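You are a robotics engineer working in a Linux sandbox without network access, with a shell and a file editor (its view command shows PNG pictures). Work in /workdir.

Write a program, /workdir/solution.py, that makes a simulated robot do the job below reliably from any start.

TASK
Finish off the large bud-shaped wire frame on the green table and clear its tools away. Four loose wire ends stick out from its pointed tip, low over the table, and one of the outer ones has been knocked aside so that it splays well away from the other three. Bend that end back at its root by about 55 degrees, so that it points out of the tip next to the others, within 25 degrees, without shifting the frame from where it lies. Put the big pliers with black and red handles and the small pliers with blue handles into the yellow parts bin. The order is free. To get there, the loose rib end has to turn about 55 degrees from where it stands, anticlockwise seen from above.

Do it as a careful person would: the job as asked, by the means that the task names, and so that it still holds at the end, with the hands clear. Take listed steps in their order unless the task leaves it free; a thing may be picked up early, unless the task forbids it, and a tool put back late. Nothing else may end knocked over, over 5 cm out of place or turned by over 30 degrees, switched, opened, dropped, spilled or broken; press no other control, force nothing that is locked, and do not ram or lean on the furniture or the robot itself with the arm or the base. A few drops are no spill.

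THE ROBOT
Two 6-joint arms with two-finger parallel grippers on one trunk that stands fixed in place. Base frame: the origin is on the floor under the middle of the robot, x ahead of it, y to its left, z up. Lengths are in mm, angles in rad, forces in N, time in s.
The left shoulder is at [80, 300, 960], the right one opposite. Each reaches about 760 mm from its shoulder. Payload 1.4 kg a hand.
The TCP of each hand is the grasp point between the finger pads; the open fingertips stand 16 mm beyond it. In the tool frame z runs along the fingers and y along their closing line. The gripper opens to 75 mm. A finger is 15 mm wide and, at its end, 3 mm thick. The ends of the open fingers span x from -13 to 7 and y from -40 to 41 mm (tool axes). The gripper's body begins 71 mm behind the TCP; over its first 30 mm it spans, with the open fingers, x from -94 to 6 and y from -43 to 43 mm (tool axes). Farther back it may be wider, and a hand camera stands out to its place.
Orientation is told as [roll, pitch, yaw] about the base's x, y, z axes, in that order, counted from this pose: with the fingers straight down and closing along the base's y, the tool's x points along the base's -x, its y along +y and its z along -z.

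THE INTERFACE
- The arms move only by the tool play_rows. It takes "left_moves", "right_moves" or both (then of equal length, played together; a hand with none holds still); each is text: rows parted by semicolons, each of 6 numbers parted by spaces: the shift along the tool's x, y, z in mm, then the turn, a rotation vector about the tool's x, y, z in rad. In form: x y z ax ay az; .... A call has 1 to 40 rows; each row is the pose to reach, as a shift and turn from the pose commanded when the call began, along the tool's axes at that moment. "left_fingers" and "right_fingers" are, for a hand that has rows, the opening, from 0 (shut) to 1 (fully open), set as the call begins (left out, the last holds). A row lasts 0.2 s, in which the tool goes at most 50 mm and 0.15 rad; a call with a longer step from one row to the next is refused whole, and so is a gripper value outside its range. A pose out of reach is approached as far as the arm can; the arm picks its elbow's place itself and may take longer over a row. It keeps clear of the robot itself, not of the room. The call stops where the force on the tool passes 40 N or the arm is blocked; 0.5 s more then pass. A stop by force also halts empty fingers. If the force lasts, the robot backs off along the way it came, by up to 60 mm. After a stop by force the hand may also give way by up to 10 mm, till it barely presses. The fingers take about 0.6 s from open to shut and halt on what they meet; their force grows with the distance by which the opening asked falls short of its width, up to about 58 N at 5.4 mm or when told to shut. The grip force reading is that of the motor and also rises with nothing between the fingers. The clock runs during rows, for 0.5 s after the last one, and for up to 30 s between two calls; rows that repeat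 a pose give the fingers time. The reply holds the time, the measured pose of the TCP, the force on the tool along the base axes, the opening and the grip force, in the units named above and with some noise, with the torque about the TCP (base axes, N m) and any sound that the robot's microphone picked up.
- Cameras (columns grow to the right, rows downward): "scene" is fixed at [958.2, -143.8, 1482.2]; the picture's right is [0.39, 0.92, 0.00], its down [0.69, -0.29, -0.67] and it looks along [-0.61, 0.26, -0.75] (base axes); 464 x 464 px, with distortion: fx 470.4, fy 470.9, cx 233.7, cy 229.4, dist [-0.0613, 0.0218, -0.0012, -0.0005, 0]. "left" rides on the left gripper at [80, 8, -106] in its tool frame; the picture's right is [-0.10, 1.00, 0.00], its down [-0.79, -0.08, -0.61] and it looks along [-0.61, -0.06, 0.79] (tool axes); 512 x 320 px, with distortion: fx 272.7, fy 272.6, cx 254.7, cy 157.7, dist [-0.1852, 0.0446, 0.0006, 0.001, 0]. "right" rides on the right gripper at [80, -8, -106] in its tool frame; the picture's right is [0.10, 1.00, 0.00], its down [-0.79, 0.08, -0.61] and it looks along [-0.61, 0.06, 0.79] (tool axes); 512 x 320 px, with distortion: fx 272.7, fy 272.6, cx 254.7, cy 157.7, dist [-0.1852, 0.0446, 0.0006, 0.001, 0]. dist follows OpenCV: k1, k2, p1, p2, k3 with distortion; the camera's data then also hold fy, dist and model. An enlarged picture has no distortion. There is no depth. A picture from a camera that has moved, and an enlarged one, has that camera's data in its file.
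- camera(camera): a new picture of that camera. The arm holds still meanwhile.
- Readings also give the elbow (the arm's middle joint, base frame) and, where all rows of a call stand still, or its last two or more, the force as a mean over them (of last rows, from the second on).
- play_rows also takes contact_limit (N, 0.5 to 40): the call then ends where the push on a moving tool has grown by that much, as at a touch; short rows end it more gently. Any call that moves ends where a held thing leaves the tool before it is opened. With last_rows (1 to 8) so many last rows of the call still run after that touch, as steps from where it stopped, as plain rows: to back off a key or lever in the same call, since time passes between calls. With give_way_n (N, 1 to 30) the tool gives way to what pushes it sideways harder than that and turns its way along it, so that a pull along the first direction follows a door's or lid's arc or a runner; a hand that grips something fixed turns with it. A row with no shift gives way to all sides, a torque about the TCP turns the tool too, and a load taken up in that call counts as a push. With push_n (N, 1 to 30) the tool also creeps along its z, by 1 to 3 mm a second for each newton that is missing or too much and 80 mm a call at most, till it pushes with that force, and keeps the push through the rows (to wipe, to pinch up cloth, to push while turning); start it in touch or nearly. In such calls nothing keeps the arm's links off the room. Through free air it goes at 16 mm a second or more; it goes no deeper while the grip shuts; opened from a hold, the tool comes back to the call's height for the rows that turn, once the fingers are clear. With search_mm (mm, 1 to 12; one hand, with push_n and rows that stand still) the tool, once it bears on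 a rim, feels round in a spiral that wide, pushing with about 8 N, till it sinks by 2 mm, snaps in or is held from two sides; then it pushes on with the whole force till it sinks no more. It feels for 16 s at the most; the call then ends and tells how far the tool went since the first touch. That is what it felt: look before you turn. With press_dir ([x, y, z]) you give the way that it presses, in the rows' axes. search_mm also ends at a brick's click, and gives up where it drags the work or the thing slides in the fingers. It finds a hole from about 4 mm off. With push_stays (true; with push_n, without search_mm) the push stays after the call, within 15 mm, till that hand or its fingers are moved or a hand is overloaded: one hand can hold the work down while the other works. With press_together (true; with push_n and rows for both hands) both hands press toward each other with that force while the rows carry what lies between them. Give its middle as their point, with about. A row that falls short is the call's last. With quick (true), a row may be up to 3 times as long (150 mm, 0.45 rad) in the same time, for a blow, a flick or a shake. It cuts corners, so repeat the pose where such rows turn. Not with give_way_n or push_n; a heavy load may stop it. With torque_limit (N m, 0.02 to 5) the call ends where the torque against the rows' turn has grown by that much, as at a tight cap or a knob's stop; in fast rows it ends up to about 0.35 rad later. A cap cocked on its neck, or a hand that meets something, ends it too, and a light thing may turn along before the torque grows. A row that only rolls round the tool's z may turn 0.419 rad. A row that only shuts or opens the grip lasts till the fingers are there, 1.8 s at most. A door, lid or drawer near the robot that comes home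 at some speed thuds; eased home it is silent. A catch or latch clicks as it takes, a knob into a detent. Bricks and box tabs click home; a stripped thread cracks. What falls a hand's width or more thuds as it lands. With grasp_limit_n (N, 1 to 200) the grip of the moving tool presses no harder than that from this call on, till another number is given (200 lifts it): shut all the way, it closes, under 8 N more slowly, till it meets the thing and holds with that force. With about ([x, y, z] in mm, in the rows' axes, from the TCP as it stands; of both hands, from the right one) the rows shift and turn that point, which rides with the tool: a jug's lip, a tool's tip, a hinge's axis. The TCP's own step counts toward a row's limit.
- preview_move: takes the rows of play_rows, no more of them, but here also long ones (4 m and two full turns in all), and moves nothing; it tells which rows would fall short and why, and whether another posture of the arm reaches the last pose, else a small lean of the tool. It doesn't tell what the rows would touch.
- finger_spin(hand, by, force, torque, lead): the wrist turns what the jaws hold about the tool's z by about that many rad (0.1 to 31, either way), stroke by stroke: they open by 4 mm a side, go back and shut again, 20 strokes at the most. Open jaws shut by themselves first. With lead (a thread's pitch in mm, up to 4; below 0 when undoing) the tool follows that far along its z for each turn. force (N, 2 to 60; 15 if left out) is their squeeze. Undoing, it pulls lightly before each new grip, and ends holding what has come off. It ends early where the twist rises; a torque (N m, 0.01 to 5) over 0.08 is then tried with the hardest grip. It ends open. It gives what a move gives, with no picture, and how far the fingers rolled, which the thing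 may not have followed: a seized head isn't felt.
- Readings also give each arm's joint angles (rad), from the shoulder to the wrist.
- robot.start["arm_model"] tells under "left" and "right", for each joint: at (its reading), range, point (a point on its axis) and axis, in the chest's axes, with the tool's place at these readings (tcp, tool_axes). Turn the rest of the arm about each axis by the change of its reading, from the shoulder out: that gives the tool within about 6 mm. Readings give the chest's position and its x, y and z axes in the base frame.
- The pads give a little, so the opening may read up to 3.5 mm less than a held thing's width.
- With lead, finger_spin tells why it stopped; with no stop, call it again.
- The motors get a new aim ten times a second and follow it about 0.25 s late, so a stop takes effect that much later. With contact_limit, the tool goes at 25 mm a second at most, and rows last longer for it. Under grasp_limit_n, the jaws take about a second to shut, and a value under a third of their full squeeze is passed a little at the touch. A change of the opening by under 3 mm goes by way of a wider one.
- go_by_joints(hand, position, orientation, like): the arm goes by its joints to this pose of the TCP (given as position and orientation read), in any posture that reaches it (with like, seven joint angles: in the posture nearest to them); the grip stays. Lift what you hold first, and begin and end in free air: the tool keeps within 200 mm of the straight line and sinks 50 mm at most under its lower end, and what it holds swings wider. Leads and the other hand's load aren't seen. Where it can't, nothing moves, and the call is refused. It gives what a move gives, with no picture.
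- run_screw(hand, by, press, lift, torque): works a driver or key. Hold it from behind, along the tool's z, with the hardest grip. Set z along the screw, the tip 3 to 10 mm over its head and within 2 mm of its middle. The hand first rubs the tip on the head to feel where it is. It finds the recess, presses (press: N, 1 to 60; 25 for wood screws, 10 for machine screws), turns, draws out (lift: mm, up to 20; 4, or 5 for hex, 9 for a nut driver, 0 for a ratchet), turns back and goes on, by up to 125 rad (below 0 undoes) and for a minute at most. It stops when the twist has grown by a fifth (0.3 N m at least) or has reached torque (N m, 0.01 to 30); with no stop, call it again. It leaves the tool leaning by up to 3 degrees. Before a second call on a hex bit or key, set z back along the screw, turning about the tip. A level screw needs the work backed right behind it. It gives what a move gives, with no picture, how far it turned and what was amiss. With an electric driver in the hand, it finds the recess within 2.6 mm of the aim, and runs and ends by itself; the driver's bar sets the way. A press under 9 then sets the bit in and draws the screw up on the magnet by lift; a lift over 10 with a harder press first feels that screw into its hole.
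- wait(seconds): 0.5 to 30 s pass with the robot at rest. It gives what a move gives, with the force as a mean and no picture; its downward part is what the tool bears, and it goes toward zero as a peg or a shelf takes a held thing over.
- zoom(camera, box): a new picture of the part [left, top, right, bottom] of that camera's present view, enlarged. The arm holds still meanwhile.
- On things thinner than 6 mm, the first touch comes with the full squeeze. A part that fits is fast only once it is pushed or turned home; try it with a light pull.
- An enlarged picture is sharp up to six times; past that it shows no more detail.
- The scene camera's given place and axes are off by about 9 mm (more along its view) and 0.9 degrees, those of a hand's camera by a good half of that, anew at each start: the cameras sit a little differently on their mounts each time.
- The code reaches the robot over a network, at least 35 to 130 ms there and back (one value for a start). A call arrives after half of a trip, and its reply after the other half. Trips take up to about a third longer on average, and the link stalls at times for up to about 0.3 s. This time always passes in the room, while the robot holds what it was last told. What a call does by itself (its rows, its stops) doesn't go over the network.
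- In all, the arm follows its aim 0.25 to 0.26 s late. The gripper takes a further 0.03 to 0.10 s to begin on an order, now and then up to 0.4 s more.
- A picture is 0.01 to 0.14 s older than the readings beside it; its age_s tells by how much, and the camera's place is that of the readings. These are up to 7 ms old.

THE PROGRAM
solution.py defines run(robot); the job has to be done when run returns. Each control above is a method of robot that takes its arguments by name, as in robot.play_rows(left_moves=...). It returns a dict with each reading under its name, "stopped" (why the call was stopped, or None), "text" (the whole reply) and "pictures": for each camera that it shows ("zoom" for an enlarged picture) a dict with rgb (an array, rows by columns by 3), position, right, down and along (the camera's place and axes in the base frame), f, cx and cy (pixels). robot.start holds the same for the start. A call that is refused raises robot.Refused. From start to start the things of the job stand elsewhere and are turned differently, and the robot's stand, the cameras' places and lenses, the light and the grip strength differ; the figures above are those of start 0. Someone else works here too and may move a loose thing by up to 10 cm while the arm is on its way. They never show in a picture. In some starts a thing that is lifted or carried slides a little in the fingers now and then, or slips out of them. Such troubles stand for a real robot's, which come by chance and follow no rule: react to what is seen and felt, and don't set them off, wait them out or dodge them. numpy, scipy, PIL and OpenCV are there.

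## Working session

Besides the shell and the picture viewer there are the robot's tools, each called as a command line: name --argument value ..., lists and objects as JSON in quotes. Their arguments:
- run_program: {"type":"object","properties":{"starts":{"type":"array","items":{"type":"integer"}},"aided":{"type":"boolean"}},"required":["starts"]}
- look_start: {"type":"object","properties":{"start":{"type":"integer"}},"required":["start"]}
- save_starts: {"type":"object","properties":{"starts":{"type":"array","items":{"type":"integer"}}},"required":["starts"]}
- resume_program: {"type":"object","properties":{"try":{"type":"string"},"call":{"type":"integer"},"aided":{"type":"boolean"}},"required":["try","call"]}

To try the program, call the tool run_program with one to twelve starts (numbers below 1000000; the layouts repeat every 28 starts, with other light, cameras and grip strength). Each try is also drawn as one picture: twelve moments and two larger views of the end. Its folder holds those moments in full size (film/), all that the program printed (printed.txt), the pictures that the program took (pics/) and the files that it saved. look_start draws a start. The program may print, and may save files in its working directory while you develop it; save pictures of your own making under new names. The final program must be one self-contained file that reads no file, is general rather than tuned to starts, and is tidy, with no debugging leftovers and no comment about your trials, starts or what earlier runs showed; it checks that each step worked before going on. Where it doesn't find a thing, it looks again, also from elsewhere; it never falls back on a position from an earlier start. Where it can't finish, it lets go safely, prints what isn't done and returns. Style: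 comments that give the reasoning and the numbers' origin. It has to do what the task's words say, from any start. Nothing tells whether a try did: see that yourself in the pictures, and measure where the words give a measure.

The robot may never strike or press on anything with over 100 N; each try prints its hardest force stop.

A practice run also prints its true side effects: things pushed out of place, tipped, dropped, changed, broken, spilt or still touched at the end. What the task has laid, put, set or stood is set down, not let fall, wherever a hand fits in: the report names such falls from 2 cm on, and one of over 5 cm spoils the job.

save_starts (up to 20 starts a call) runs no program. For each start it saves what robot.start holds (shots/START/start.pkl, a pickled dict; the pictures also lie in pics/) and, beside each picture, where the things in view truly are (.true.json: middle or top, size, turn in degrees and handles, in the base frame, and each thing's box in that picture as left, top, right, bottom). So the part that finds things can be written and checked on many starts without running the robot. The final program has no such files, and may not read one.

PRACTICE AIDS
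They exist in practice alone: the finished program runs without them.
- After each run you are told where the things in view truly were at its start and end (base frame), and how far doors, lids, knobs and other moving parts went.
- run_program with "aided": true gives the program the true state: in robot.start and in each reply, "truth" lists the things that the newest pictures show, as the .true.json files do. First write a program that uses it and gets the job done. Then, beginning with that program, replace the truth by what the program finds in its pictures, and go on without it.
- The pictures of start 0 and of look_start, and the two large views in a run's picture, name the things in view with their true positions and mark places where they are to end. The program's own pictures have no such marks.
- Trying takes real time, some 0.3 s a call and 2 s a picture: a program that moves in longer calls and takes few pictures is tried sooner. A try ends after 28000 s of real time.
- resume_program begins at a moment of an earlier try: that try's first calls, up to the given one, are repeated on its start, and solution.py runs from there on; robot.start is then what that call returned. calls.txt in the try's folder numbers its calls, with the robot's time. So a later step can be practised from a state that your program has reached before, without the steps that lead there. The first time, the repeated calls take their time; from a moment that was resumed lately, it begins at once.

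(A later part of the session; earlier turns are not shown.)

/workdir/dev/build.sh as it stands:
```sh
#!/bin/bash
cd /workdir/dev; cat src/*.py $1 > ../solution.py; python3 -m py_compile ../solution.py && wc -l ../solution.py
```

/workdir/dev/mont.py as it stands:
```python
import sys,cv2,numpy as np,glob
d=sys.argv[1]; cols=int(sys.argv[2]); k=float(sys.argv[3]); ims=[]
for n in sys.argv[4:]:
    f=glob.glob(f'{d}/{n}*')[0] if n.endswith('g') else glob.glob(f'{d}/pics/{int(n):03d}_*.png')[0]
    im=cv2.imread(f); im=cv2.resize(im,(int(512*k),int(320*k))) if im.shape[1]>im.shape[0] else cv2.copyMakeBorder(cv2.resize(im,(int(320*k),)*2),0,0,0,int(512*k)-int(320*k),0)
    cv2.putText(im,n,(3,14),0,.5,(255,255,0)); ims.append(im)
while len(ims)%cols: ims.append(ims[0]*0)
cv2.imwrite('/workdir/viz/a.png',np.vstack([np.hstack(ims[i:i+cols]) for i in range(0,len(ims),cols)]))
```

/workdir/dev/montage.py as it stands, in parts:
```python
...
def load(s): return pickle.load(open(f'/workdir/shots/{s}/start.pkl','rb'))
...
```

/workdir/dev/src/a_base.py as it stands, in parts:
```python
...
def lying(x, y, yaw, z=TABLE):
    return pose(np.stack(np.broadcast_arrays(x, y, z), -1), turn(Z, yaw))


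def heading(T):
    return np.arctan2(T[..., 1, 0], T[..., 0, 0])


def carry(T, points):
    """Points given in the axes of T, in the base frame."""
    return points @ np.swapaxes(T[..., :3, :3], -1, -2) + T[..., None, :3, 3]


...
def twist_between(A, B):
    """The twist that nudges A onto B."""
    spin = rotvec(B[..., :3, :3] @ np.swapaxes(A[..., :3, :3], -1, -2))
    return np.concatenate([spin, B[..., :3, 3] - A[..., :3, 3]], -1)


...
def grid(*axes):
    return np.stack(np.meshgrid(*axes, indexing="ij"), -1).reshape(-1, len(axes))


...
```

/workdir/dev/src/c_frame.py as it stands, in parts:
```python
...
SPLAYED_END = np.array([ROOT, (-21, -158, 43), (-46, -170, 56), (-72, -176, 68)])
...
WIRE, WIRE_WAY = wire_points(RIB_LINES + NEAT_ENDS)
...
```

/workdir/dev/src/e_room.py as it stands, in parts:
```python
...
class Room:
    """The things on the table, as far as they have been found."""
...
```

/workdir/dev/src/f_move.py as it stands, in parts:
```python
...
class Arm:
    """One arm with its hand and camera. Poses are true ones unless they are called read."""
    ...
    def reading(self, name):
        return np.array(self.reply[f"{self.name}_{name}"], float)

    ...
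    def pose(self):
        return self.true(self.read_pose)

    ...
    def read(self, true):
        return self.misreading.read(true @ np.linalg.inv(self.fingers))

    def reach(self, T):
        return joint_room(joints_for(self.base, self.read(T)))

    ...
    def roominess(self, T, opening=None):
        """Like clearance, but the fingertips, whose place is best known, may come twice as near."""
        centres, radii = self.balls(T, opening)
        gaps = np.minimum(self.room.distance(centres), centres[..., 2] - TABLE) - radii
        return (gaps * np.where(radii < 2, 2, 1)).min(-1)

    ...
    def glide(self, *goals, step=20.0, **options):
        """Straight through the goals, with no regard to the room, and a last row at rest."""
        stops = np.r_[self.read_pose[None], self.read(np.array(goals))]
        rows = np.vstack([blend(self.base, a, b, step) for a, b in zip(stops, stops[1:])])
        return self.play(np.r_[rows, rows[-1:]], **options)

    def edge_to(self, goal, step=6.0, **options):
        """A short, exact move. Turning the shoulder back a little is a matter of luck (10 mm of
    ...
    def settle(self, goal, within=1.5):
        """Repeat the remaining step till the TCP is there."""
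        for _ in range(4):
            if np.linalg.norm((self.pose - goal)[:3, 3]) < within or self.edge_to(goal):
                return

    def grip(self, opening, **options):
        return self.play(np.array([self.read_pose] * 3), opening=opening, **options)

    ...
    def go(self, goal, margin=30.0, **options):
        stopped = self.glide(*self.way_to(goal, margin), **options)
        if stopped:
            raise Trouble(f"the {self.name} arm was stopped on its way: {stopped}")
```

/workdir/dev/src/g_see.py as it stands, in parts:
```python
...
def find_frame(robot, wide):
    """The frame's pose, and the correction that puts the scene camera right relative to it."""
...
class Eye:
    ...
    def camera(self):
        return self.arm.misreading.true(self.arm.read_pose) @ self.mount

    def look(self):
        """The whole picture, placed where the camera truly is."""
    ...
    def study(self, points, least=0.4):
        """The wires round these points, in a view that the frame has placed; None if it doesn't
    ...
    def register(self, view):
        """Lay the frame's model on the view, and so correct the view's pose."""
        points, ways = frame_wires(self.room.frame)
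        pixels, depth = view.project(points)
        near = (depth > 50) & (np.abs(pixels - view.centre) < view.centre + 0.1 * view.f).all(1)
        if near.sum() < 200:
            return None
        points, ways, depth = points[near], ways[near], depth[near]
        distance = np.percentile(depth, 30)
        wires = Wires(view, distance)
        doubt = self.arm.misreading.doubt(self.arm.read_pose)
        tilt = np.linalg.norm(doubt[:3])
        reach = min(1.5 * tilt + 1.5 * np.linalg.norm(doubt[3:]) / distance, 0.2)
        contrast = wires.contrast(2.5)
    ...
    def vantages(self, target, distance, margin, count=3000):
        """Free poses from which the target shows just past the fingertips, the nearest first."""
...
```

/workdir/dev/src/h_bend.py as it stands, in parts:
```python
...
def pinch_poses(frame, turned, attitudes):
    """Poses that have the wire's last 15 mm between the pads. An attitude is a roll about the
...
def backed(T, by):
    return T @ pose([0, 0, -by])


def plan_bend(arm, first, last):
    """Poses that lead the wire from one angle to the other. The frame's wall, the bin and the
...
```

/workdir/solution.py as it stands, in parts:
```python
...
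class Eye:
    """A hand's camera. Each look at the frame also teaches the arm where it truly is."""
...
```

```bash
cd /workdir && cat > dev/xlib.py <<'EOF'

import pickle
np.set_printoptions(suppress=True,precision=1,linewidth=160)
def setup(robot):
    room=Room(); L,R=Arm(robot,'left',room),Arm(robot,'right',room)
    T={t['name']:t for t in robot.start['truth']}
    room.frame,fix=find_frame(robot,robot.start['pictures']['scene'])
    if 'large wire frame' in T: C=np.array(T['large wire frame']['centre'][:2])
    elif 'thick wooden mandrel' in T: C=np.array(T['thick wooden mandrel']['centre'][:2])-[-196,396]
    else: C=room.frame[:2,3]
    d=room.frame[:2,3]-C
    print('frame off',d,np.degrees(heading(room.frame)))
    b=T['parts bin']; room.bin=room.frame@lying(*(b['centre'][:2]-C),np.radians(b['yaw']),0)
    room.posts=[(carry(room.frame,np.array([[-196,396,60.]]))[0],np.array([20,20,60]))]
    return room,L,R,T,C
def hinges(rep):
    return [(t['name'][10:],t['now']) for t in rep.get('truth',[]) if 'loose' in t['name'] and (abs(t['now'])>1 or t['name']=='loose rib end')]+[(t['centre'],t['yaw']) for t in rep.get('truth',[]) if t['name']=='large wire frame']
EOF
cat > dev/x3.py <<'EOF'

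def run(robot):
    room,L,arm,T,C=setup(robot); eye=Eye(arm)
    tip=carry(room.frame,np.array([[-30,-165,55.]]))[0]
    arm.glide(pose([330,-300,960],arm.pose[:3,:3]))
    box=tip+60*grid([-1,1],[-1,1],[0])
    for dist,margin,k in(((380,450),50,0),((260,330),40,0)):
        V=eye.vantages(tip,dist,margin); print(len(V))
        arm.go(V[0],margin); eye.look(); eye.study(box,0.4)
    print('fingers',eye.finger_shifts)
    angles,ch=plan_bend(arm,0,np.radians(57))
    print([int(c[1]) for c in ch],[np.degrees(c[2]).round() for c in ch])
    P=[c[0] for c in ch]
    arm.go(backed(P[0],35),20); arm.settle(backed(P[0],35)); eye.look(); eye.study(carry(room.frame,SPLAYED_END),0.4)
    print('fingers',eye.finger_shifts)
    arm.grip(PINCH_OPENING); arm.settle(backed(P[0],30)); eye.study(carry(room.frame,SPLAYED_END),0.4);  arm.settle(backed(P[0],25))
    arm.edge_to(P[0]); arm.settle(P[0]); print('off',twist_between(arm.pose,P[0])*([57]*3+[1]*3)); eye.study(carry(room.frame,SPLAYED_END),0.3)
    arm.settle(P[0])
    arm.grip(0,grasp_limit_n=15); print(arm.reading('grip_width'),arm.reading('grasp_force'))
    rep=robot.camera(camera='right'); print(hinges(rep))
    for th,p in zip(angles[1:],P[1:]):
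        st=arm.glide(p,step=4)
        rep=robot.camera(camera='right')
        print(round(np.degrees(th)),st,twist_between(arm.pose,p)[3:],arm.reading('ft_force'),arm.reading('grip_width'),hinges(rep))
    arm.grip(PINCH_OPENING); print(hinges(robot.camera(camera='right'))); arm.glide(backed(arm.pose,35),step=10); print(hinges(robot.camera(camera='right')))
EOF
dev/build.sh "xlib.py x3.py"
```

```text
938 ../solution.py
```

run_program --starts '[13]' --aided true

```text
start 13: the program ran to its end; ended at 67 s after 49 calls; force stops 0; side effects: none; picture: runs/010_start13/film.png
truly, at the start (base frame, mm): combination pliers middle [277.0, 156.0, 728.0], turned -100.0 degrees; small blue pliers middle [329.0, 348.0, 727.0], turned -150.0 degrees; pliers handle middle [350.0, 331.0, 726.0], turned to 6.0 degrees (shut 0.0, open 32.0); thick wooden mandrel middle [382.0, 480.0, 780.0], turned -180.0 degrees; parts bin middle [292.0, -140.0, 782.0], turned -180.0 degrees; pliers handle middle [305.0, 165.0, 728.0], turned to 1.0 degrees (shut 0.0, open 32.0); upright wire end tip middle [533.0, 513.0, 879.0], turned to -0.0 degrees (shut 0.0, open 178.0); upright wire end middle middle [532.0, 515.0, 851.0], turned to -0.0 degrees (shut 0.0, open 178.0); upright wire end middle [532.0, 516.0, 828.0], turned to -0.0 degrees (shut 0.0, open 178.0); large wire frame middle [578.0, 84.0, 870.0], turned -180.0 degrees; loose rib end middle middle [544.0, -80.0, 770.0], turned to -0.0 degrees (shut 0.0, open 178.0); short hooked wire end middle middle [654.0, 90.0, 988.0], turned to 0.0 degrees (shut 0.0, open 178.0); small started wire frame middle [512.0, 600.0, 770.0], turned 180.0 degrees; short hooked wire end tip middle [665.0, 89.0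, 997.0], turned to -0.0 degrees (shut 0.0, open 178.0); long hooked wire end middle middle [739.0, 117.0, 955.0], turned to 0.0 degrees (shut 0.0, open 178.0); long hooked wire end tip middle [739.0, 115.0, 963.0], turned to 0.0 degrees (shut 0.0, open 178.0)
truly, at the end (base frame, mm): loose rib end middle [587.0, -92.0, 759.0], turned to 36.4 degrees (shut 0.0, open 178.0); combination pliers middle [277.0, 156.0, 728.0], turned -100.0 degrees; small blue pliers middle [329.0, 348.0, 727.0], turned -150.0 degrees; loose rib end tip middle [553.0, -130.0, 760.0], turned to -36.9 degrees (shut 0.0, open 178.0); loose rib end middle middle [570.0, -106.0, 762.0], turned to -18.0 degrees (shut 0.0, open 178.0); loose rib end tip middle [609.0, -175.0, 752.0], turned to -0.0 degrees (shut 0.0, open 178.0); loose rib end middle middle [607.0, -138.0, 756.0], turned to -0.0 degrees (shut 0.0, open 178.0); loose rib end middle [608.0, -108.0, 759.0], turned to -0.1 degrees (shut 0.0, open 178.0); loose rib end middle middle [632.0, -138.0, 771.0], turned to -0.0 degrees (shut 0.0, open 178.0); loose rib end tip middle [644.0, -180.0, 777.0], turned to -0.0 degrees (shut 0.0, open 178.0); loose rib end middle [622.0, -105.0, 766.0], turned to -0.1 degrees (shut 0.0, open 178.0); loose rib end middle middle [651.0, -122.0, 761.0], turned to 0.0 degrees (shut 0.0, open 178.0); loose rib end middle [639.0, -98.0, 761.0], turned to -0.1 degrees (shut 0.0, open 178.0); loose rib end tip middle [667.0, -152.0, 760.0], turned to -0.0 degrees (shut 0.0, open 178.0); pliers handle middle [350.0, 331.0, 726.0], turned to 6.0 degrees (shut 0.0, open 32.0); thick wooden mandrel middle [382.0, 480.0, 780.0], turned -180.0 degrees
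truly, parts that move: pliers handle turns from 0 (shut) to 32 (open) degrees: 6 at the start, 6 to 6 on the way, 6 at the end; pliers handle turns from 0 (shut) to 32 (open) degrees: 1 at the start, 1 to 1 on the way, 1 at the end; upright wire end tip turns from 0 (shut) to 178 (open) degrees: -0 at the start, -0 to -0 on the way, -0 at the end; upright wire end middle turns from 0 (shut) to 178 (open) degrees: -0 at the start, -0 to -0 on the way, -0 at the end; upright wire end turns from 0 (shut) to 178 (open) degrees: -0 at the start, -0 to -0 on the way, -0 at the end; loose rib end middle turns from 0 (shut) to 178 (open) degrees: -0 at the start, -8.6 to -0 on the way, -8.6 at the end; short hooked wire end middle turns from 0 (shut) to 178 (open) degrees: 0 at the start, 0 to 0 on the way, 0 at the end; short hooked wire end tip turns from 0 (shut) to 178 (open) degrees: -0 at the start, -0 to -0 on the way, -0 at the end
ame off [ 5.3 -4.2] 0.5082418110744624
806
231
fingers [(np.float32(0.03150724), array([ 0.8, -0.8, -3.4])), (np.float32(0.10623287), array([13.5,  8.2, -2.9]))]
[19, 26, 27, 26, 26, 30, 28, 28, 28, 25] [array([50., 55.,  0.]), array([50., 55.,  0.]), array([55., 50.,  0.]), array([60., 45.,  0.]), array([65., 40.,  0.]), array([70., 40.,  0.]), array([75., 40.,  0.]), array([80., 40.,  0.]), array([85., 40.,  0.]), array([90., 40.,  0.])]
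reg r 0.48 [-1.9 -4.3  0.8  2.8  2.2 -6.8]
fingers [(np.float32(0.03150724), array([ 0.8, -0.8, -3.4])), (np.float32(0.10623287), array([13.5,  8.2, -2.9])), (np.float32(0.080076404), array([ 1. , -0.8, -1. ]))]
reg r 0.41 [-0.6 -0.1 -0.2  0.2  3.5 -0. ]
off [-0.3  0.1 -0.2 -0.5  0.5 -1. ]
reg r 0.28 [-2.5  0.8 -1.2  9.7 10.3 -0.2]
0.5 58.8
[('end', 53.6), ('end middle', -1.4), ('end', -0.0), ('end', -0.0), ([579.0, 84.0, 870.0], 180.0)]
6 None [-0.7 -1.5 -1.1] [-3.9  1.6  1.6] 0.5 [('end', 50.2), ('end tip', -1.1), ('end middle', -1.2), ('end', -0.0), ('end', -0.0), ([578.0, 84.0, 870.0], -180.0)]
13 None [ 3.1 -1.8  0.2] [ 5.7  1.5 -1.7] 0.5 [('end', 46.2), ('end tip', -2.2), ('end middle', -4.0), ('end', -0.0), ('end', -0.0), ([577.0, 82.0, 870.0], 180.0)]
19 None [ 5.3 -2.4  3.6] [ 5.5  1.6 -3.1] 0.5 [('end', 42.0), ('end tip', -3.2), ('end middle', -8.6), ('end', -0.0), ('end', -0.0), ([577.0, 81.0, 870.0], 180.0)]
25 None [4.6 2.4 5.9] [ 4.5  2.  -3.7] 0.5 [('end', 39.7), ('end tip', -4.2), ('end middle', -13.5), ('end', -0.0), ('end', -0.0), ([579.0, 73.0, 870.0], -179.0)]
32 None [-1.2  4.7  4.6] [ 2.3 -0.1 -0.2] 0.5 [('end', 38.4), ('end tip', -9.0), ('end middle', -15.1), ('end', -0.0), ('end', -0.0), ([582.0, 69.0, 870.0], -177.0)]
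38 None [-1.9  4.4  2.8] [-6.5  0.9  0.9] 0.5 [('end', 37.8), ('end tip', -16.1), ('end middle', -15.7), ('end', -0.0), ('end', -0.0)]
44 None [-1.8  2.3 -0.4] [-1.1 -0.1 -0.4] 0.5 [('end', 37.2), ('end tip', -22.7), ('end middle', -16.3), ('end', -0.0), ('end', -0.0), ('end', -0.0)]
51 None [-1.5  0.7 -0.4] [ 4.1 -0.4  0. ] 0.5 [('end', 36.8), ('end tip', -30.0), ('end middle', -16.8), ('end', -0.0), ('end', -0.1), ('end', -0.0)]
57 None [-1.5 -0.3 -2. ] [-0.8  0.7  0. ] 0.5 [('end', 36.4), ('end tip', -36.8), ('end middle', -18.0), ('end', -0.1), ('end', -0.1), ('end', -0.1)]
[('end', 36.4), ('end tip', -36.9), ('end middle', -18.0), ('end', -0.1), ('end', -0.1), ('end', -0.1)]
[('end', 36.4), ('end tip', -36.9), ('end middle', -18.0), ('end', -0.1), ('end', -0.1), ('end', -0.1)]
```

```bash
cd /workdir && cat runs/010_start13/printed.txt | head -5; ls runs/010_start13/pics | grep png | tr '\n' ' '; cat runs/010_start13/calls.txt | cut -c1-150 | head -60
```

```text
scene share 0.35
frame off [ 5.3 -4.2] 0.5082418110744624
806
231
fingers [(np.float32(0.03150724), array([ 0.8, -0.8, -3.4])), (np.float32(0.10623287), array([13.5,  8.2, -2.9]))]
000_left.png 000_right.png 000_scene.png 001_zoom.png 005_right.png 006_zoom.png 008_right.png 009_zoom.png 014_right.png 015_zoom.png 019_zoom.png 027_zoom.png 032_right.png 034_right.png 037_right.png 039_right.png 042_right.png 044_right.png 047_right.png 049_right.png 052_right.png 054_right.png 057_right.png 059_right.png 1 2.0 s zoom
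2 3.9 s play_rows
3 5.8 s play_rows
4 5.9 s camera
5 6.1 s zoom
6 8.5 s play_rows
7 8.6 s camera
8 8.8 s zoom
9 13.6 s play_rows
10 14.6 s play_rows
11 15.5 s play_rows
12 15.6 s camera
13 15.8 s zoom
14 17.5 s play_rows
15 18.9 s play_rows
16 18.9 s zoom
17 20.0 s play_rows
18 21.0 s play_rows
19 22.0 s play_rows
20 23.0 s play_rows
21 24.8 s play_rows
22 25.8 s play_rows
23 25.9 s zoom
24 26.9 s play_rows
25 27.9 s play_rows
26 30.1 s play_rows
27 30.2 s camera
28 34.2 s play_rows
29 34.2 s camera
30 36.8 s play_rows
31 36.9 s camera
32 39.5 s play_rows
33 39.6 s camera
34 42.4 s play_rows
35 42.5 s camera
36 46.9 s play_rows
37 46.9 s camera
38 51.3 s play_rows
39 51.4 s camera
40 55.6 s play_rows
41 55.7 s camera
42 59.5 s play_rows
43 59.5 s camera
44 63.3 s play_rows
45 63.4 s camera
46 64.8 s play_rows
47 64.8 s camera
48 66.8 s play_rows
49 66.9 s camera
```

View /workdir/runs/010_start13/film.png

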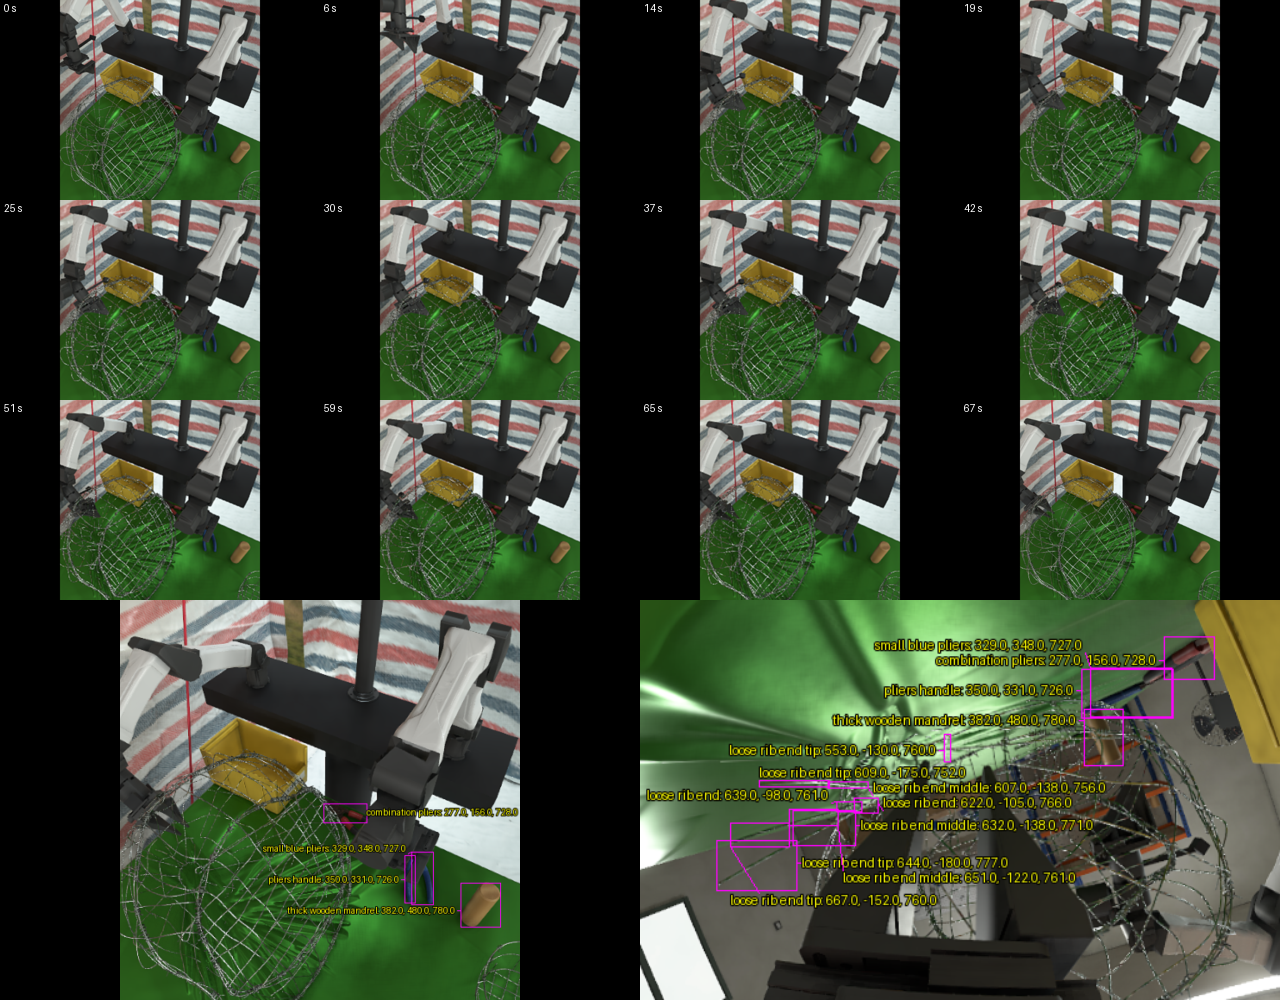

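```bash
cd /workdir && rm -f viz/a.png; python3 dev/mont.py runs/010_start13 3 0.9 6 9 14 15 19 27 32 39 47; cat runs/010_start13/printed.txt | grep -n reg
```

```text
7:reg r 0.48 [-1.9 -4.3  0.8  2.8  2.2 -6.8]
9:reg r 0.41 [-0.6 -0.1 -0.2  0.2  3.5 -0. ]
11:reg r 0.28 [-2.5  0.8 -1.2  9.7 10.3 -0.2]
```

View /workdir/viz/a.png

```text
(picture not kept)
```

```bash
cd /workdir; cat runs/010_start13/pics/006_zoom.json; echo; cat runs/010_start13/pics/005_right.json; echo; python3 -c "
import cv2; print(cv2.imread('runs/010_start13/pics/006_zoom.png').shape)"; python3 - <<'EOF'
exec(open('/workdir/dev/load.py').read())
print(WIRE[WIRE[:,2]<9][::3].round())
print(len(WIRE), len(WIRE)*2.5/1000)
EOF
cat runs/006_start4/pics/*_right.true.json 2>/dev/null | head -c 300; grep -h -o '{"name": "loose rib[^}]*}' shots/0/pics/000_scene.true.json shots/1/pics/000_scene.true.json | head -14; grep -o '{"name": "large wire[^}]*}' shots/0/pics/000_scene.true.json shots/1/pics/000_scene.true.json
```

```text
{"position": [271.8, -265.9, 1073.8], "right": [-0.093, 0.9886, 0.1185], "down": [0.5174, -0.0537, 0.8541], "along": [0.8507, 0.1408, -0.5064], "f": 581.3, "cx": 67.1, "cy": 351.3, "age_s": 0.043}
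{"position": [271.8, -265.9, 1073.8], "right": [-0.093, 0.9886, 0.1185], "down": [0.5175, -0.0537, 0.8541], "along": [0.8506, 0.1408, -0.5065], "f": 272.7, "cx": 254.7, "cy": 157.7, "fy": 272.6, "dist": [-0.1852, 0.0446, 0.0006, 0.001, 0], "model": "radial", "age_s": 0.023}
(320, 512, 3)
[[-123.   91.    8.]
 [-117.   94.    4.]
 [-108.  121.    7.]
 [  53.  178.    0.]
 [  53.  170.    0.]
 [  53.  163.    1.]
 [  53.  156.    1.]
 [  53.  149.    2.]
 [  53.  141.    2.]
 [  53.  134.    2.]
 [  53.  127.    2.]
 [  52.  120.    1.]
 [  52.  112.    1.]
 [  52.  105.    1.]
 [ -98.  112.    3.]
 [ -99.  118.    5.]
 [-101.  124.    8.]
 [ -72.  133.    2.]
 [ -65.  136.    1.]
 [ -58.  139.    1.]
 [ -51.  142.    1.]
 [ -44.  144.    2.]
 [ -37.  146.    2.]
 [ -30.  148.    2.]
 [ -23.  149.    2.]
 [ -15.  151.    2.]
 [  -8.  151.    2.]
 [  -0.  152.    2.]
 [   7.  151.    2.]
 [  14.  150.    2.]
 [  22.  150.    2.]
 [  29.  149.    2.]
 [  37.  148.    2.]
 [  44.  148.    2.]
 [  51.  147.    2.]
 [  59.  146.    2.]
 [  66.  145.    2.]
 [  74.  145.    2.]
 [  81.  144.    2.]
 [  88.  143.    2.]
 [  96.  141.    2.]
 [ 103.  140.    2.]]
3905 9.7625
{"name": "loose rib end tip", "centre": [682.0, -160.0, 752.0], "moves": "turns", "axis": [-0.85, 0.09, -0.52], "pivot": [682.0, -141.0, 754.0], "now": -0.0, "shut_open": [0.0, 178.0], "box": [146, 420, 169, 432]}
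{"name": "loose rib end middle", "centre": [684.0, -123.0, 756.0], "moves": "turns", "axis": [-0.52, -0.03, 0.85], "pivot": [687.0, -104.0, 758.0], "now": -0.0, "shut_open": [0.0, 178.0], "box": [169, 413, 193, 422]}
{"name": "loose rib end tip", "centre": [717.0, -167.0, 777.0], "moves": "turns", "axis": [-0.98, -0.19, -0.07], "pivot": [714.0, -146.0, 774.0], "now": -0.0, "shut_open": [0.0, 178.0], "box": [143, 437, 172, 452]}
{"name": "loose rib end middle", "centre": [709.0, -125.0, 771.0], "moves": "turns", "axis": [-0.09, 0.11, 0.99], "pivot": [703.0, -103.0, 768.0], "now": -0.0, "shut_open": [0.0, 178.0], "box": [172, 421, 197, 438]}
{"name": "loose rib end tip", "centre": [742.0, -142.0, 760.0], "moves": "turns", "axis": [-0.78, -0.37, 0.51], "pivot": [735.0, -127.0, 761.0], "now": -0.0, "shut_open": [0.0, 178.0], "box": [173, 448, 189, 468]}
{"name": "loose rib end middle", "centre": [729.0, -110.0, 761.0], "moves": "turns", "axis": [0.49, 0.14, 0.86], "pivot": [723.0, -94.0, 762.0], "now": 0.0, "shut_open": [0.0, 178.0], "box": [189, 433, 208, 449]}
shots/0/pics/000_scene.true.json:{"name": "large wire frame", "centre": [681.0, 84.0, 870.0], "size": [439.0, 385.0, 301.0], "yaw": -180.0, "tilt": 0, "foot_top_z": [719.0, 1020.0], "box": [175, 203, 458, 470]}
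shots/1/pics/000_scene.true.json:{"name": "large wire frame", "centre": [736.0, 84.0, 870.0], "size": [439.0, 385.0, 301.0], "yaw": -180.0, "tilt": 0, "foot_top_z": [719.0, 1020.0], "box": [33, 216, 285, 469]}
```

```bash
cd /workdir && python3 - <<'EOF'
import re
p='dev/src/g_see.py'; s=open(p).read()
s=s.replace("""        near = (depth > 50) & (np.abs(pixels - view.centre) < view.centre + 0.1 * view.f).all(1)
""","""        half = np.array(view.rgb.shape[1::-1]) / 2
        near = (depth > 50) & (np.abs(pixels - half) < half + 0.1 * view.f).all(1)
""")
open(p,'w').write(s)
EOF
cat >> dev/xlib.py <<'EOF'
def state(robot):
    out={}
    for cam in('scene','right'):
        for t in robot.camera(camera=cam).get('truth',[]):
            if t['name']=='large wire frame': out['F']=(t['centre'],t['yaw'],t['tilt'])
            if 'loose' in t['name'] and abs(t['now'])>0.3: out[t['name'][10:]]=t['now']
    return out
def prepare(robot):
    room,L,arm,T,C=setup(robot); eye=Eye(arm)
    tip=carry(room.frame,np.array([[-30,-165,55.]]))[0]
    arm.glide(pose([330,-300,960],arm.pose[:3,:3]))
    box=tip+60*grid([-1,1],[-1,1],[0])
    for dist,margin,k in(((380,450),50,0),((260,330),40,0)):
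        V=eye.vantages(tip,dist,margin)
        arm.go(V[0],margin); eye.look(); eye.study(box,0.4)
    return room,L,arm,eye
EOF
cat > dev/x4.py <<'EOF'

def run(robot):
    room,L,arm,eye=prepare(robot)
    G=grid(np.radians(np.r_[70:111:5,-110:-69:5]),np.radians(np.arange(-100,101,5)),[0])
    sc=np.full(len(G),99.)
    for th,back,op in((0,30,22),(0,0,22),(.3,0,8),(.6,0,8),(.95,0,8)):
        P=backed(pinch_poses(room.frame,th,G),back); sc=np.minimum(sc,np.where(arm.reach(P)>0.03,arm.roominess(P,op),-99))
    n=sc.argmax(); print(np.degrees(G[n]),sc[n])
    angles=np.radians(np.arange(0,57,7)); P=[pinch_poses(room.frame,a,G[n:n+1])[0] for a in angles]
    arm.go(backed(P[0],35),20); arm.settle(backed(P[0],35)); eye.look(); eye.study(carry(room.frame,SPLAYED_END),0.4)
    print('fingers',eye.finger_shifts)
    arm.grip(PINCH_OPENING); arm.settle(backed(P[0],30)); eye.study(carry(room.frame,SPLAYED_END),0.4);  arm.settle(backed(P[0],25))
    arm.edge_to(P[0]); arm.settle(P[0]); eye.study(carry(room.frame,SPLAYED_END),0.4)
    arm.grip(6); print(arm.reading('grip_width'),state(robot))
    for th,p in zip(angles[1:],P[1:]):
        st=arm.glide(p,step=4)
        print(round(np.degrees(th)),st,twist_between(arm.pose,p)[3:],arm.reading('ft_force'),state(robot))
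    arm.grip(PINCH_OPENING); arm.glide(backed(arm.pose,35),step=10); print(state(robot))
EOF
dev/build.sh "xlib.py x4.py"
```

```text
948 ../solution.py
```

run_program --starts '[13]' --aided true

```text
start 13: the program ran to its end; ended at 77 s after 60 calls; force stops 0; side effects: scrap tray tipped; scrap tray was pushed out of place; scrap tray is still touched; picture: runs/011_start13/film.png
truly, at the start (base frame, mm): combination pliers middle [277.0, 156.0, 728.0], turned -100.0 degrees; small blue pliers middle [329.0, 348.0, 727.0], turned -150.0 degrees; pliers handle middle [350.0, 331.0, 726.0], turned to 6.0 degrees (shut 0.0, open 32.0); thick wooden mandrel middle [382.0, 480.0, 780.0], turned -180.0 degrees; parts bin middle [292.0, -140.0, 782.0], turned -180.0 degrees; pliers handle middle [305.0, 165.0, 728.0], turned to 1.0 degrees (shut 0.0, open 32.0); upright wire end tip middle [533.0, 513.0, 879.0], turned to -0.0 degrees (shut 0.0, open 178.0); upright wire end middle middle [532.0, 515.0, 851.0], turned to -0.0 degrees (shut 0.0, open 178.0); upright wire end middle [532.0, 516.0, 828.0], turned to -0.0 degrees (shut 0.0, open 178.0); large wire frame middle [578.0, 84.0, 870.0], turned -180.0 degrees; loose rib end middle middle [544.0, -80.0, 770.0], turned to -0.0 degrees (shut 0.0, open 178.0); short hooked wire end middle middle [654.0, 90.0, 988.0], turned to 0.0 degrees (shut 0.0, open 178.0); small started wire frame middle [512.0, 600.0, 770.0], turned 180.0 degrees; short hooked wire end tip middle [665.0, 89.0, 997.0], turned to -0.0 degrees (shut 0.0, open 178.0); long hooked wire end middle middle [739.0, 117.0, 955.0], turned to 0.0 degrees (shut 0.0, open 178.0); long hooked wire end tip middle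 [739.0, 115.0, 963.0], turned to 0.0 degrees (shut 0.0, open 178.0)
truly, at the end (base frame, mm): loose rib end middle [565.0, -65.0, 760.0], turned to 55.0 degrees (shut 0.0, open 178.0); combination pliers middle [277.0, 156.0, 728.0], turned -100.0 degrees; small blue pliers middle [329.0, 348.0, 727.0], turned -150.0 degrees; loose rib end tip middle [579.0, -153.0, 752.0], turned to -0.0 degrees (shut 0.0, open 178.0); loose rib end middle middle [581.0, -116.0, 756.0], turned to -0.0 degrees (shut 0.0, open 178.0); loose rib end tip middle [518.0, -82.0, 781.0], turned to 0.1 degrees (shut 0.0, open 178.0); loose rib end middle [584.0, -86.0, 759.0], turned to -0.0 degrees (shut 0.0, open 178.0); loose rib end middle middle [544.0, -72.0, 769.0], turned to -1.4 degrees (shut 0.0, open 178.0); parts bin middle [470.0, -211.0, 793.0], turned 175.0 degrees; loose rib end middle [599.0, -84.0, 766.0], turned to -0.0 degrees (shut 0.0, open 178.0); loose rib end tip middle [639.0, -135.0, 760.0], turned to -0.0 degrees (shut 0.0, open 178.0); loose rib end middle [616.0, -79.0, 761.0], turned to -0.0 degrees (shut 0.0, open 178.0); pliers handle middle [350.0, 331.0, 726.0], turned to 6.0 degrees (shut 0.0, open 32.0); thick wooden mandrel middle [382.0, 480.0, 780.0], turned -180.0 degrees; pliers handle middle [305.0, 165.0, 728.0], turned to 1.0 degrees (shut 0.0, open 32.0); upright wire end tip middle [533.0, 513.0, 879.0], turned to -0.0 degrees (shut 0.0, open 178.0)
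truly, parts that move: pliers handle turns from 0 (shut) to 32 (open) degrees: 6 at the start, 6 to 6 on the way, 6 at the end; pliers handle turns from 0 (shut) to 32 (open) degrees: 1 at the start, 1 to 1 on the way, 1 at the end; upright wire end tip turns from 0 (shut) to 178 (open) degrees: -0 at the start, -0 to -0 on the way, -0 at the end; upright wire end middle turns from 0 (shut) to 178 (open) degrees: -0 at the start, -0 to -0 on the way, -0 at the end; upright wire end turns from 0 (shut) to 178 (open) degrees: -0 at the start, -0 to -0 on the way, -0 at the end; loose rib end middle turns from 0 (shut) to 178 (open) degrees: -0 at the start, -0 to -0 on the way, -0 at the end; short hooked wire end middle turns from 0 (shut) to 178 (open) degrees: 0 at the start, 0 to 0 on the way, 0 at the end; short hooked wire end tip turns from 0 (shut) to 178 (open) degrees: -0 at the start, -0 to -0 on the way, -0 at the end
scene share 0.35
frame off [ 5.3 -4.2] 0.5103595311543331
reg r 0.45 [-1.6 -3.8  1.1  5.1 -4.4 -6.5]
reg r 0.47 [-0.2 -0.1 -0.2  0.1  2.7 -1.9]
[75. 30.  0.] -16.01810163772221
reg r 0.42 [ -0.4   0.4   0.1   0.8 -10.7   3.2]
fingers [(np.float32(0.093145244), array([ 8.9, 15.8, 17. ])), (np.float32(0.1534791), array([-9.8,  5.3, 13.5])), (np.float32(0.027608704), array([ 6.4,  1.5, -9.8]))]
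reg r 0.37 [ 0.2  0.1  1.   1.5 -2.8 -0.7]
reg r 0.29 [ 0.1 -0.8  1.6 14.8 -0.9 -8.5]
4.8 {'end': 54.9}
7 None [-5.1 -5.7 -8. ] [-1.7  1.4  4.8] {'end': 55.2}
14 None [ -3.1 -10.2 -11.8] [-6.3  2.9  6.8] {'end': 55.3}
21 None [-5.9 10.   5.9] [-3.9 -0.1  5.7] {'end': 55.3, 'F': ([580.0, 91.0, 870.0], 179.0, 0)}
28 None [2.1 2.2 4.4] [-5.1  1.1  1.9] {'end': 55.3}
35 None [2.3 1.2 4.2] [-3.2  0.2  1.7] {'end': 55.3}
42 None [ 4.1 -0.9 -1.1] [-4.5  1.3  3. ] {'end': 55.3}
49 None [ 0.3 -2.1 -2.5] [-7.1  2.8  3.6] {'end': 55.2}
56 None [-5.3  3.2  2. ] [-5.2  2.4  2.2] {'end': 55.0, 'end middle': -1.2}
{'end': 55.0, 'end middle': -1.4}
```

View /workdir/runs/011_start13/film.png

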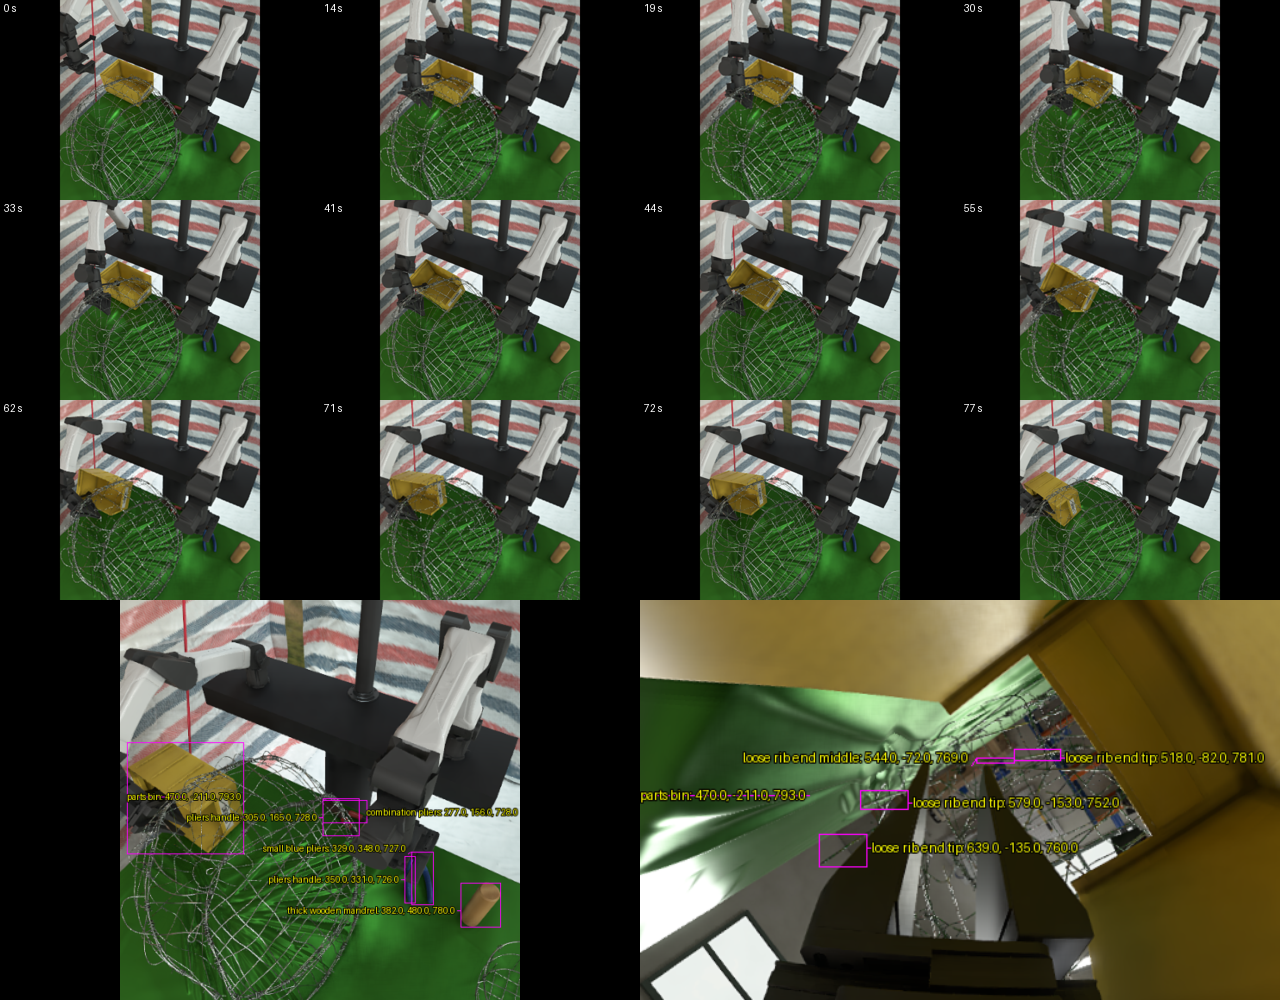

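```bash
cd /workdir; ls runs/011_start13/pics | grep png | tr '\n' ' '; cut -c1-60 runs/011_start13/calls.txt | head -32 | tr '\n' ';'
```

```text
000_left.png 000_right.png 000_scene.png 001_zoom.png 005_right.png 006_zoom.png 008_right.png 009_zoom.png 014_right.png 015_zoom.png 020_zoom.png 029_zoom.png 032_scene.png 033_right.png 035_scene.png 036_right.png 038_scene.png 039_right.png 041_scene.png 042_right.png 044_scene.png 045_right.png 047_scene.png 048_right.png 052_scene.png 053_right.png 057_scene.png 058_right.png 063_scene.png 064_right.png 067_scene.png 068_right.png 1 1.7 s zoom;2 3.6 s play_rows;3 5.5 s play_rows;4 5.6 s camera;5 5.8 s zoom;6 8.5 s play_rows;7 8.6 s camera;8 8.8 s zoom;9 14.2 s play_rows;10 15.4 s play_rows;11 16.4 s play_rows;12 16.4 s camera;13 16.6 s zoom;14 18.1 s play_rows;15 19.3 s play_rows;16 20.2 s play_rows;17 20.3 s zoom;18 21.6 s play_rows;19 22.6 s play_rows;20 24.3 s play_rows;21 25.3 s play_rows;22 26.3 s play_rows;23 27.3 s play_rows;24 28.3 s play_rows;25 28.4 s zoom;26 29.8 s play_rows;27 29.9 s camera;28 30.0 s camera;29 33.2 s play_rows;30 33.2 s camera;31 33.3 s camera;32 36.7 s play_rows;
```

```bash
cd /workdir && python3 - <<'EOF'
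p='dev/xlib.py'; s=open(p).read()
s=s.replace("""    for cam in('scene','right'):
""","""    for cam in('right',):
""").replace("out[t['name'][10:]]=t['now']","out[t['name'][10:]]=(t['now'],t['pivot'])")
open(p,'w').write(s)
EOF
cat > dev/x4.py <<'EOF'

def run(robot):
    room,L,arm,eye=prepare(robot)
    angles,ch=plan_bend(arm,0,np.radians(57))
    print([int(c[1]) for c in ch],[np.degrees(c[2]).round().tolist() for c in ch[::3]])
    if min(c[1] for c in ch)<10: return
    P=[c[0] for c in ch]
    arm.go(backed(P[0],35),20); arm.settle(backed(P[0],35)); eye.look(); eye.study(carry(room.frame,SPLAYED_END),0.4)
    print('fingers',eye.finger_shifts)
    arm.grip(PINCH_OPENING); arm.settle(backed(P[0],30)); eye.study(carry(room.frame,SPLAYED_END),0.4);  arm.settle(backed(P[0],25))
    arm.edge_to(P[0]); arm.settle(P[0])
    arm.grip(5); print(arm.reading('grip_width'),state(robot))
    for th,p in zip(angles[1:],P[1:]):
        st=arm.glide(p,step=8)
        print(round(np.degrees(th)),st,twist_between(arm.pose,p)[3:],state(robot))
    arm.grip(PINCH_OPENING); arm.glide(backed(arm.pose,35),step=10); print(state(robot))
EOF
dev/build.sh "xlib.py x4.py"
```

```text
946 ../solution.py
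```

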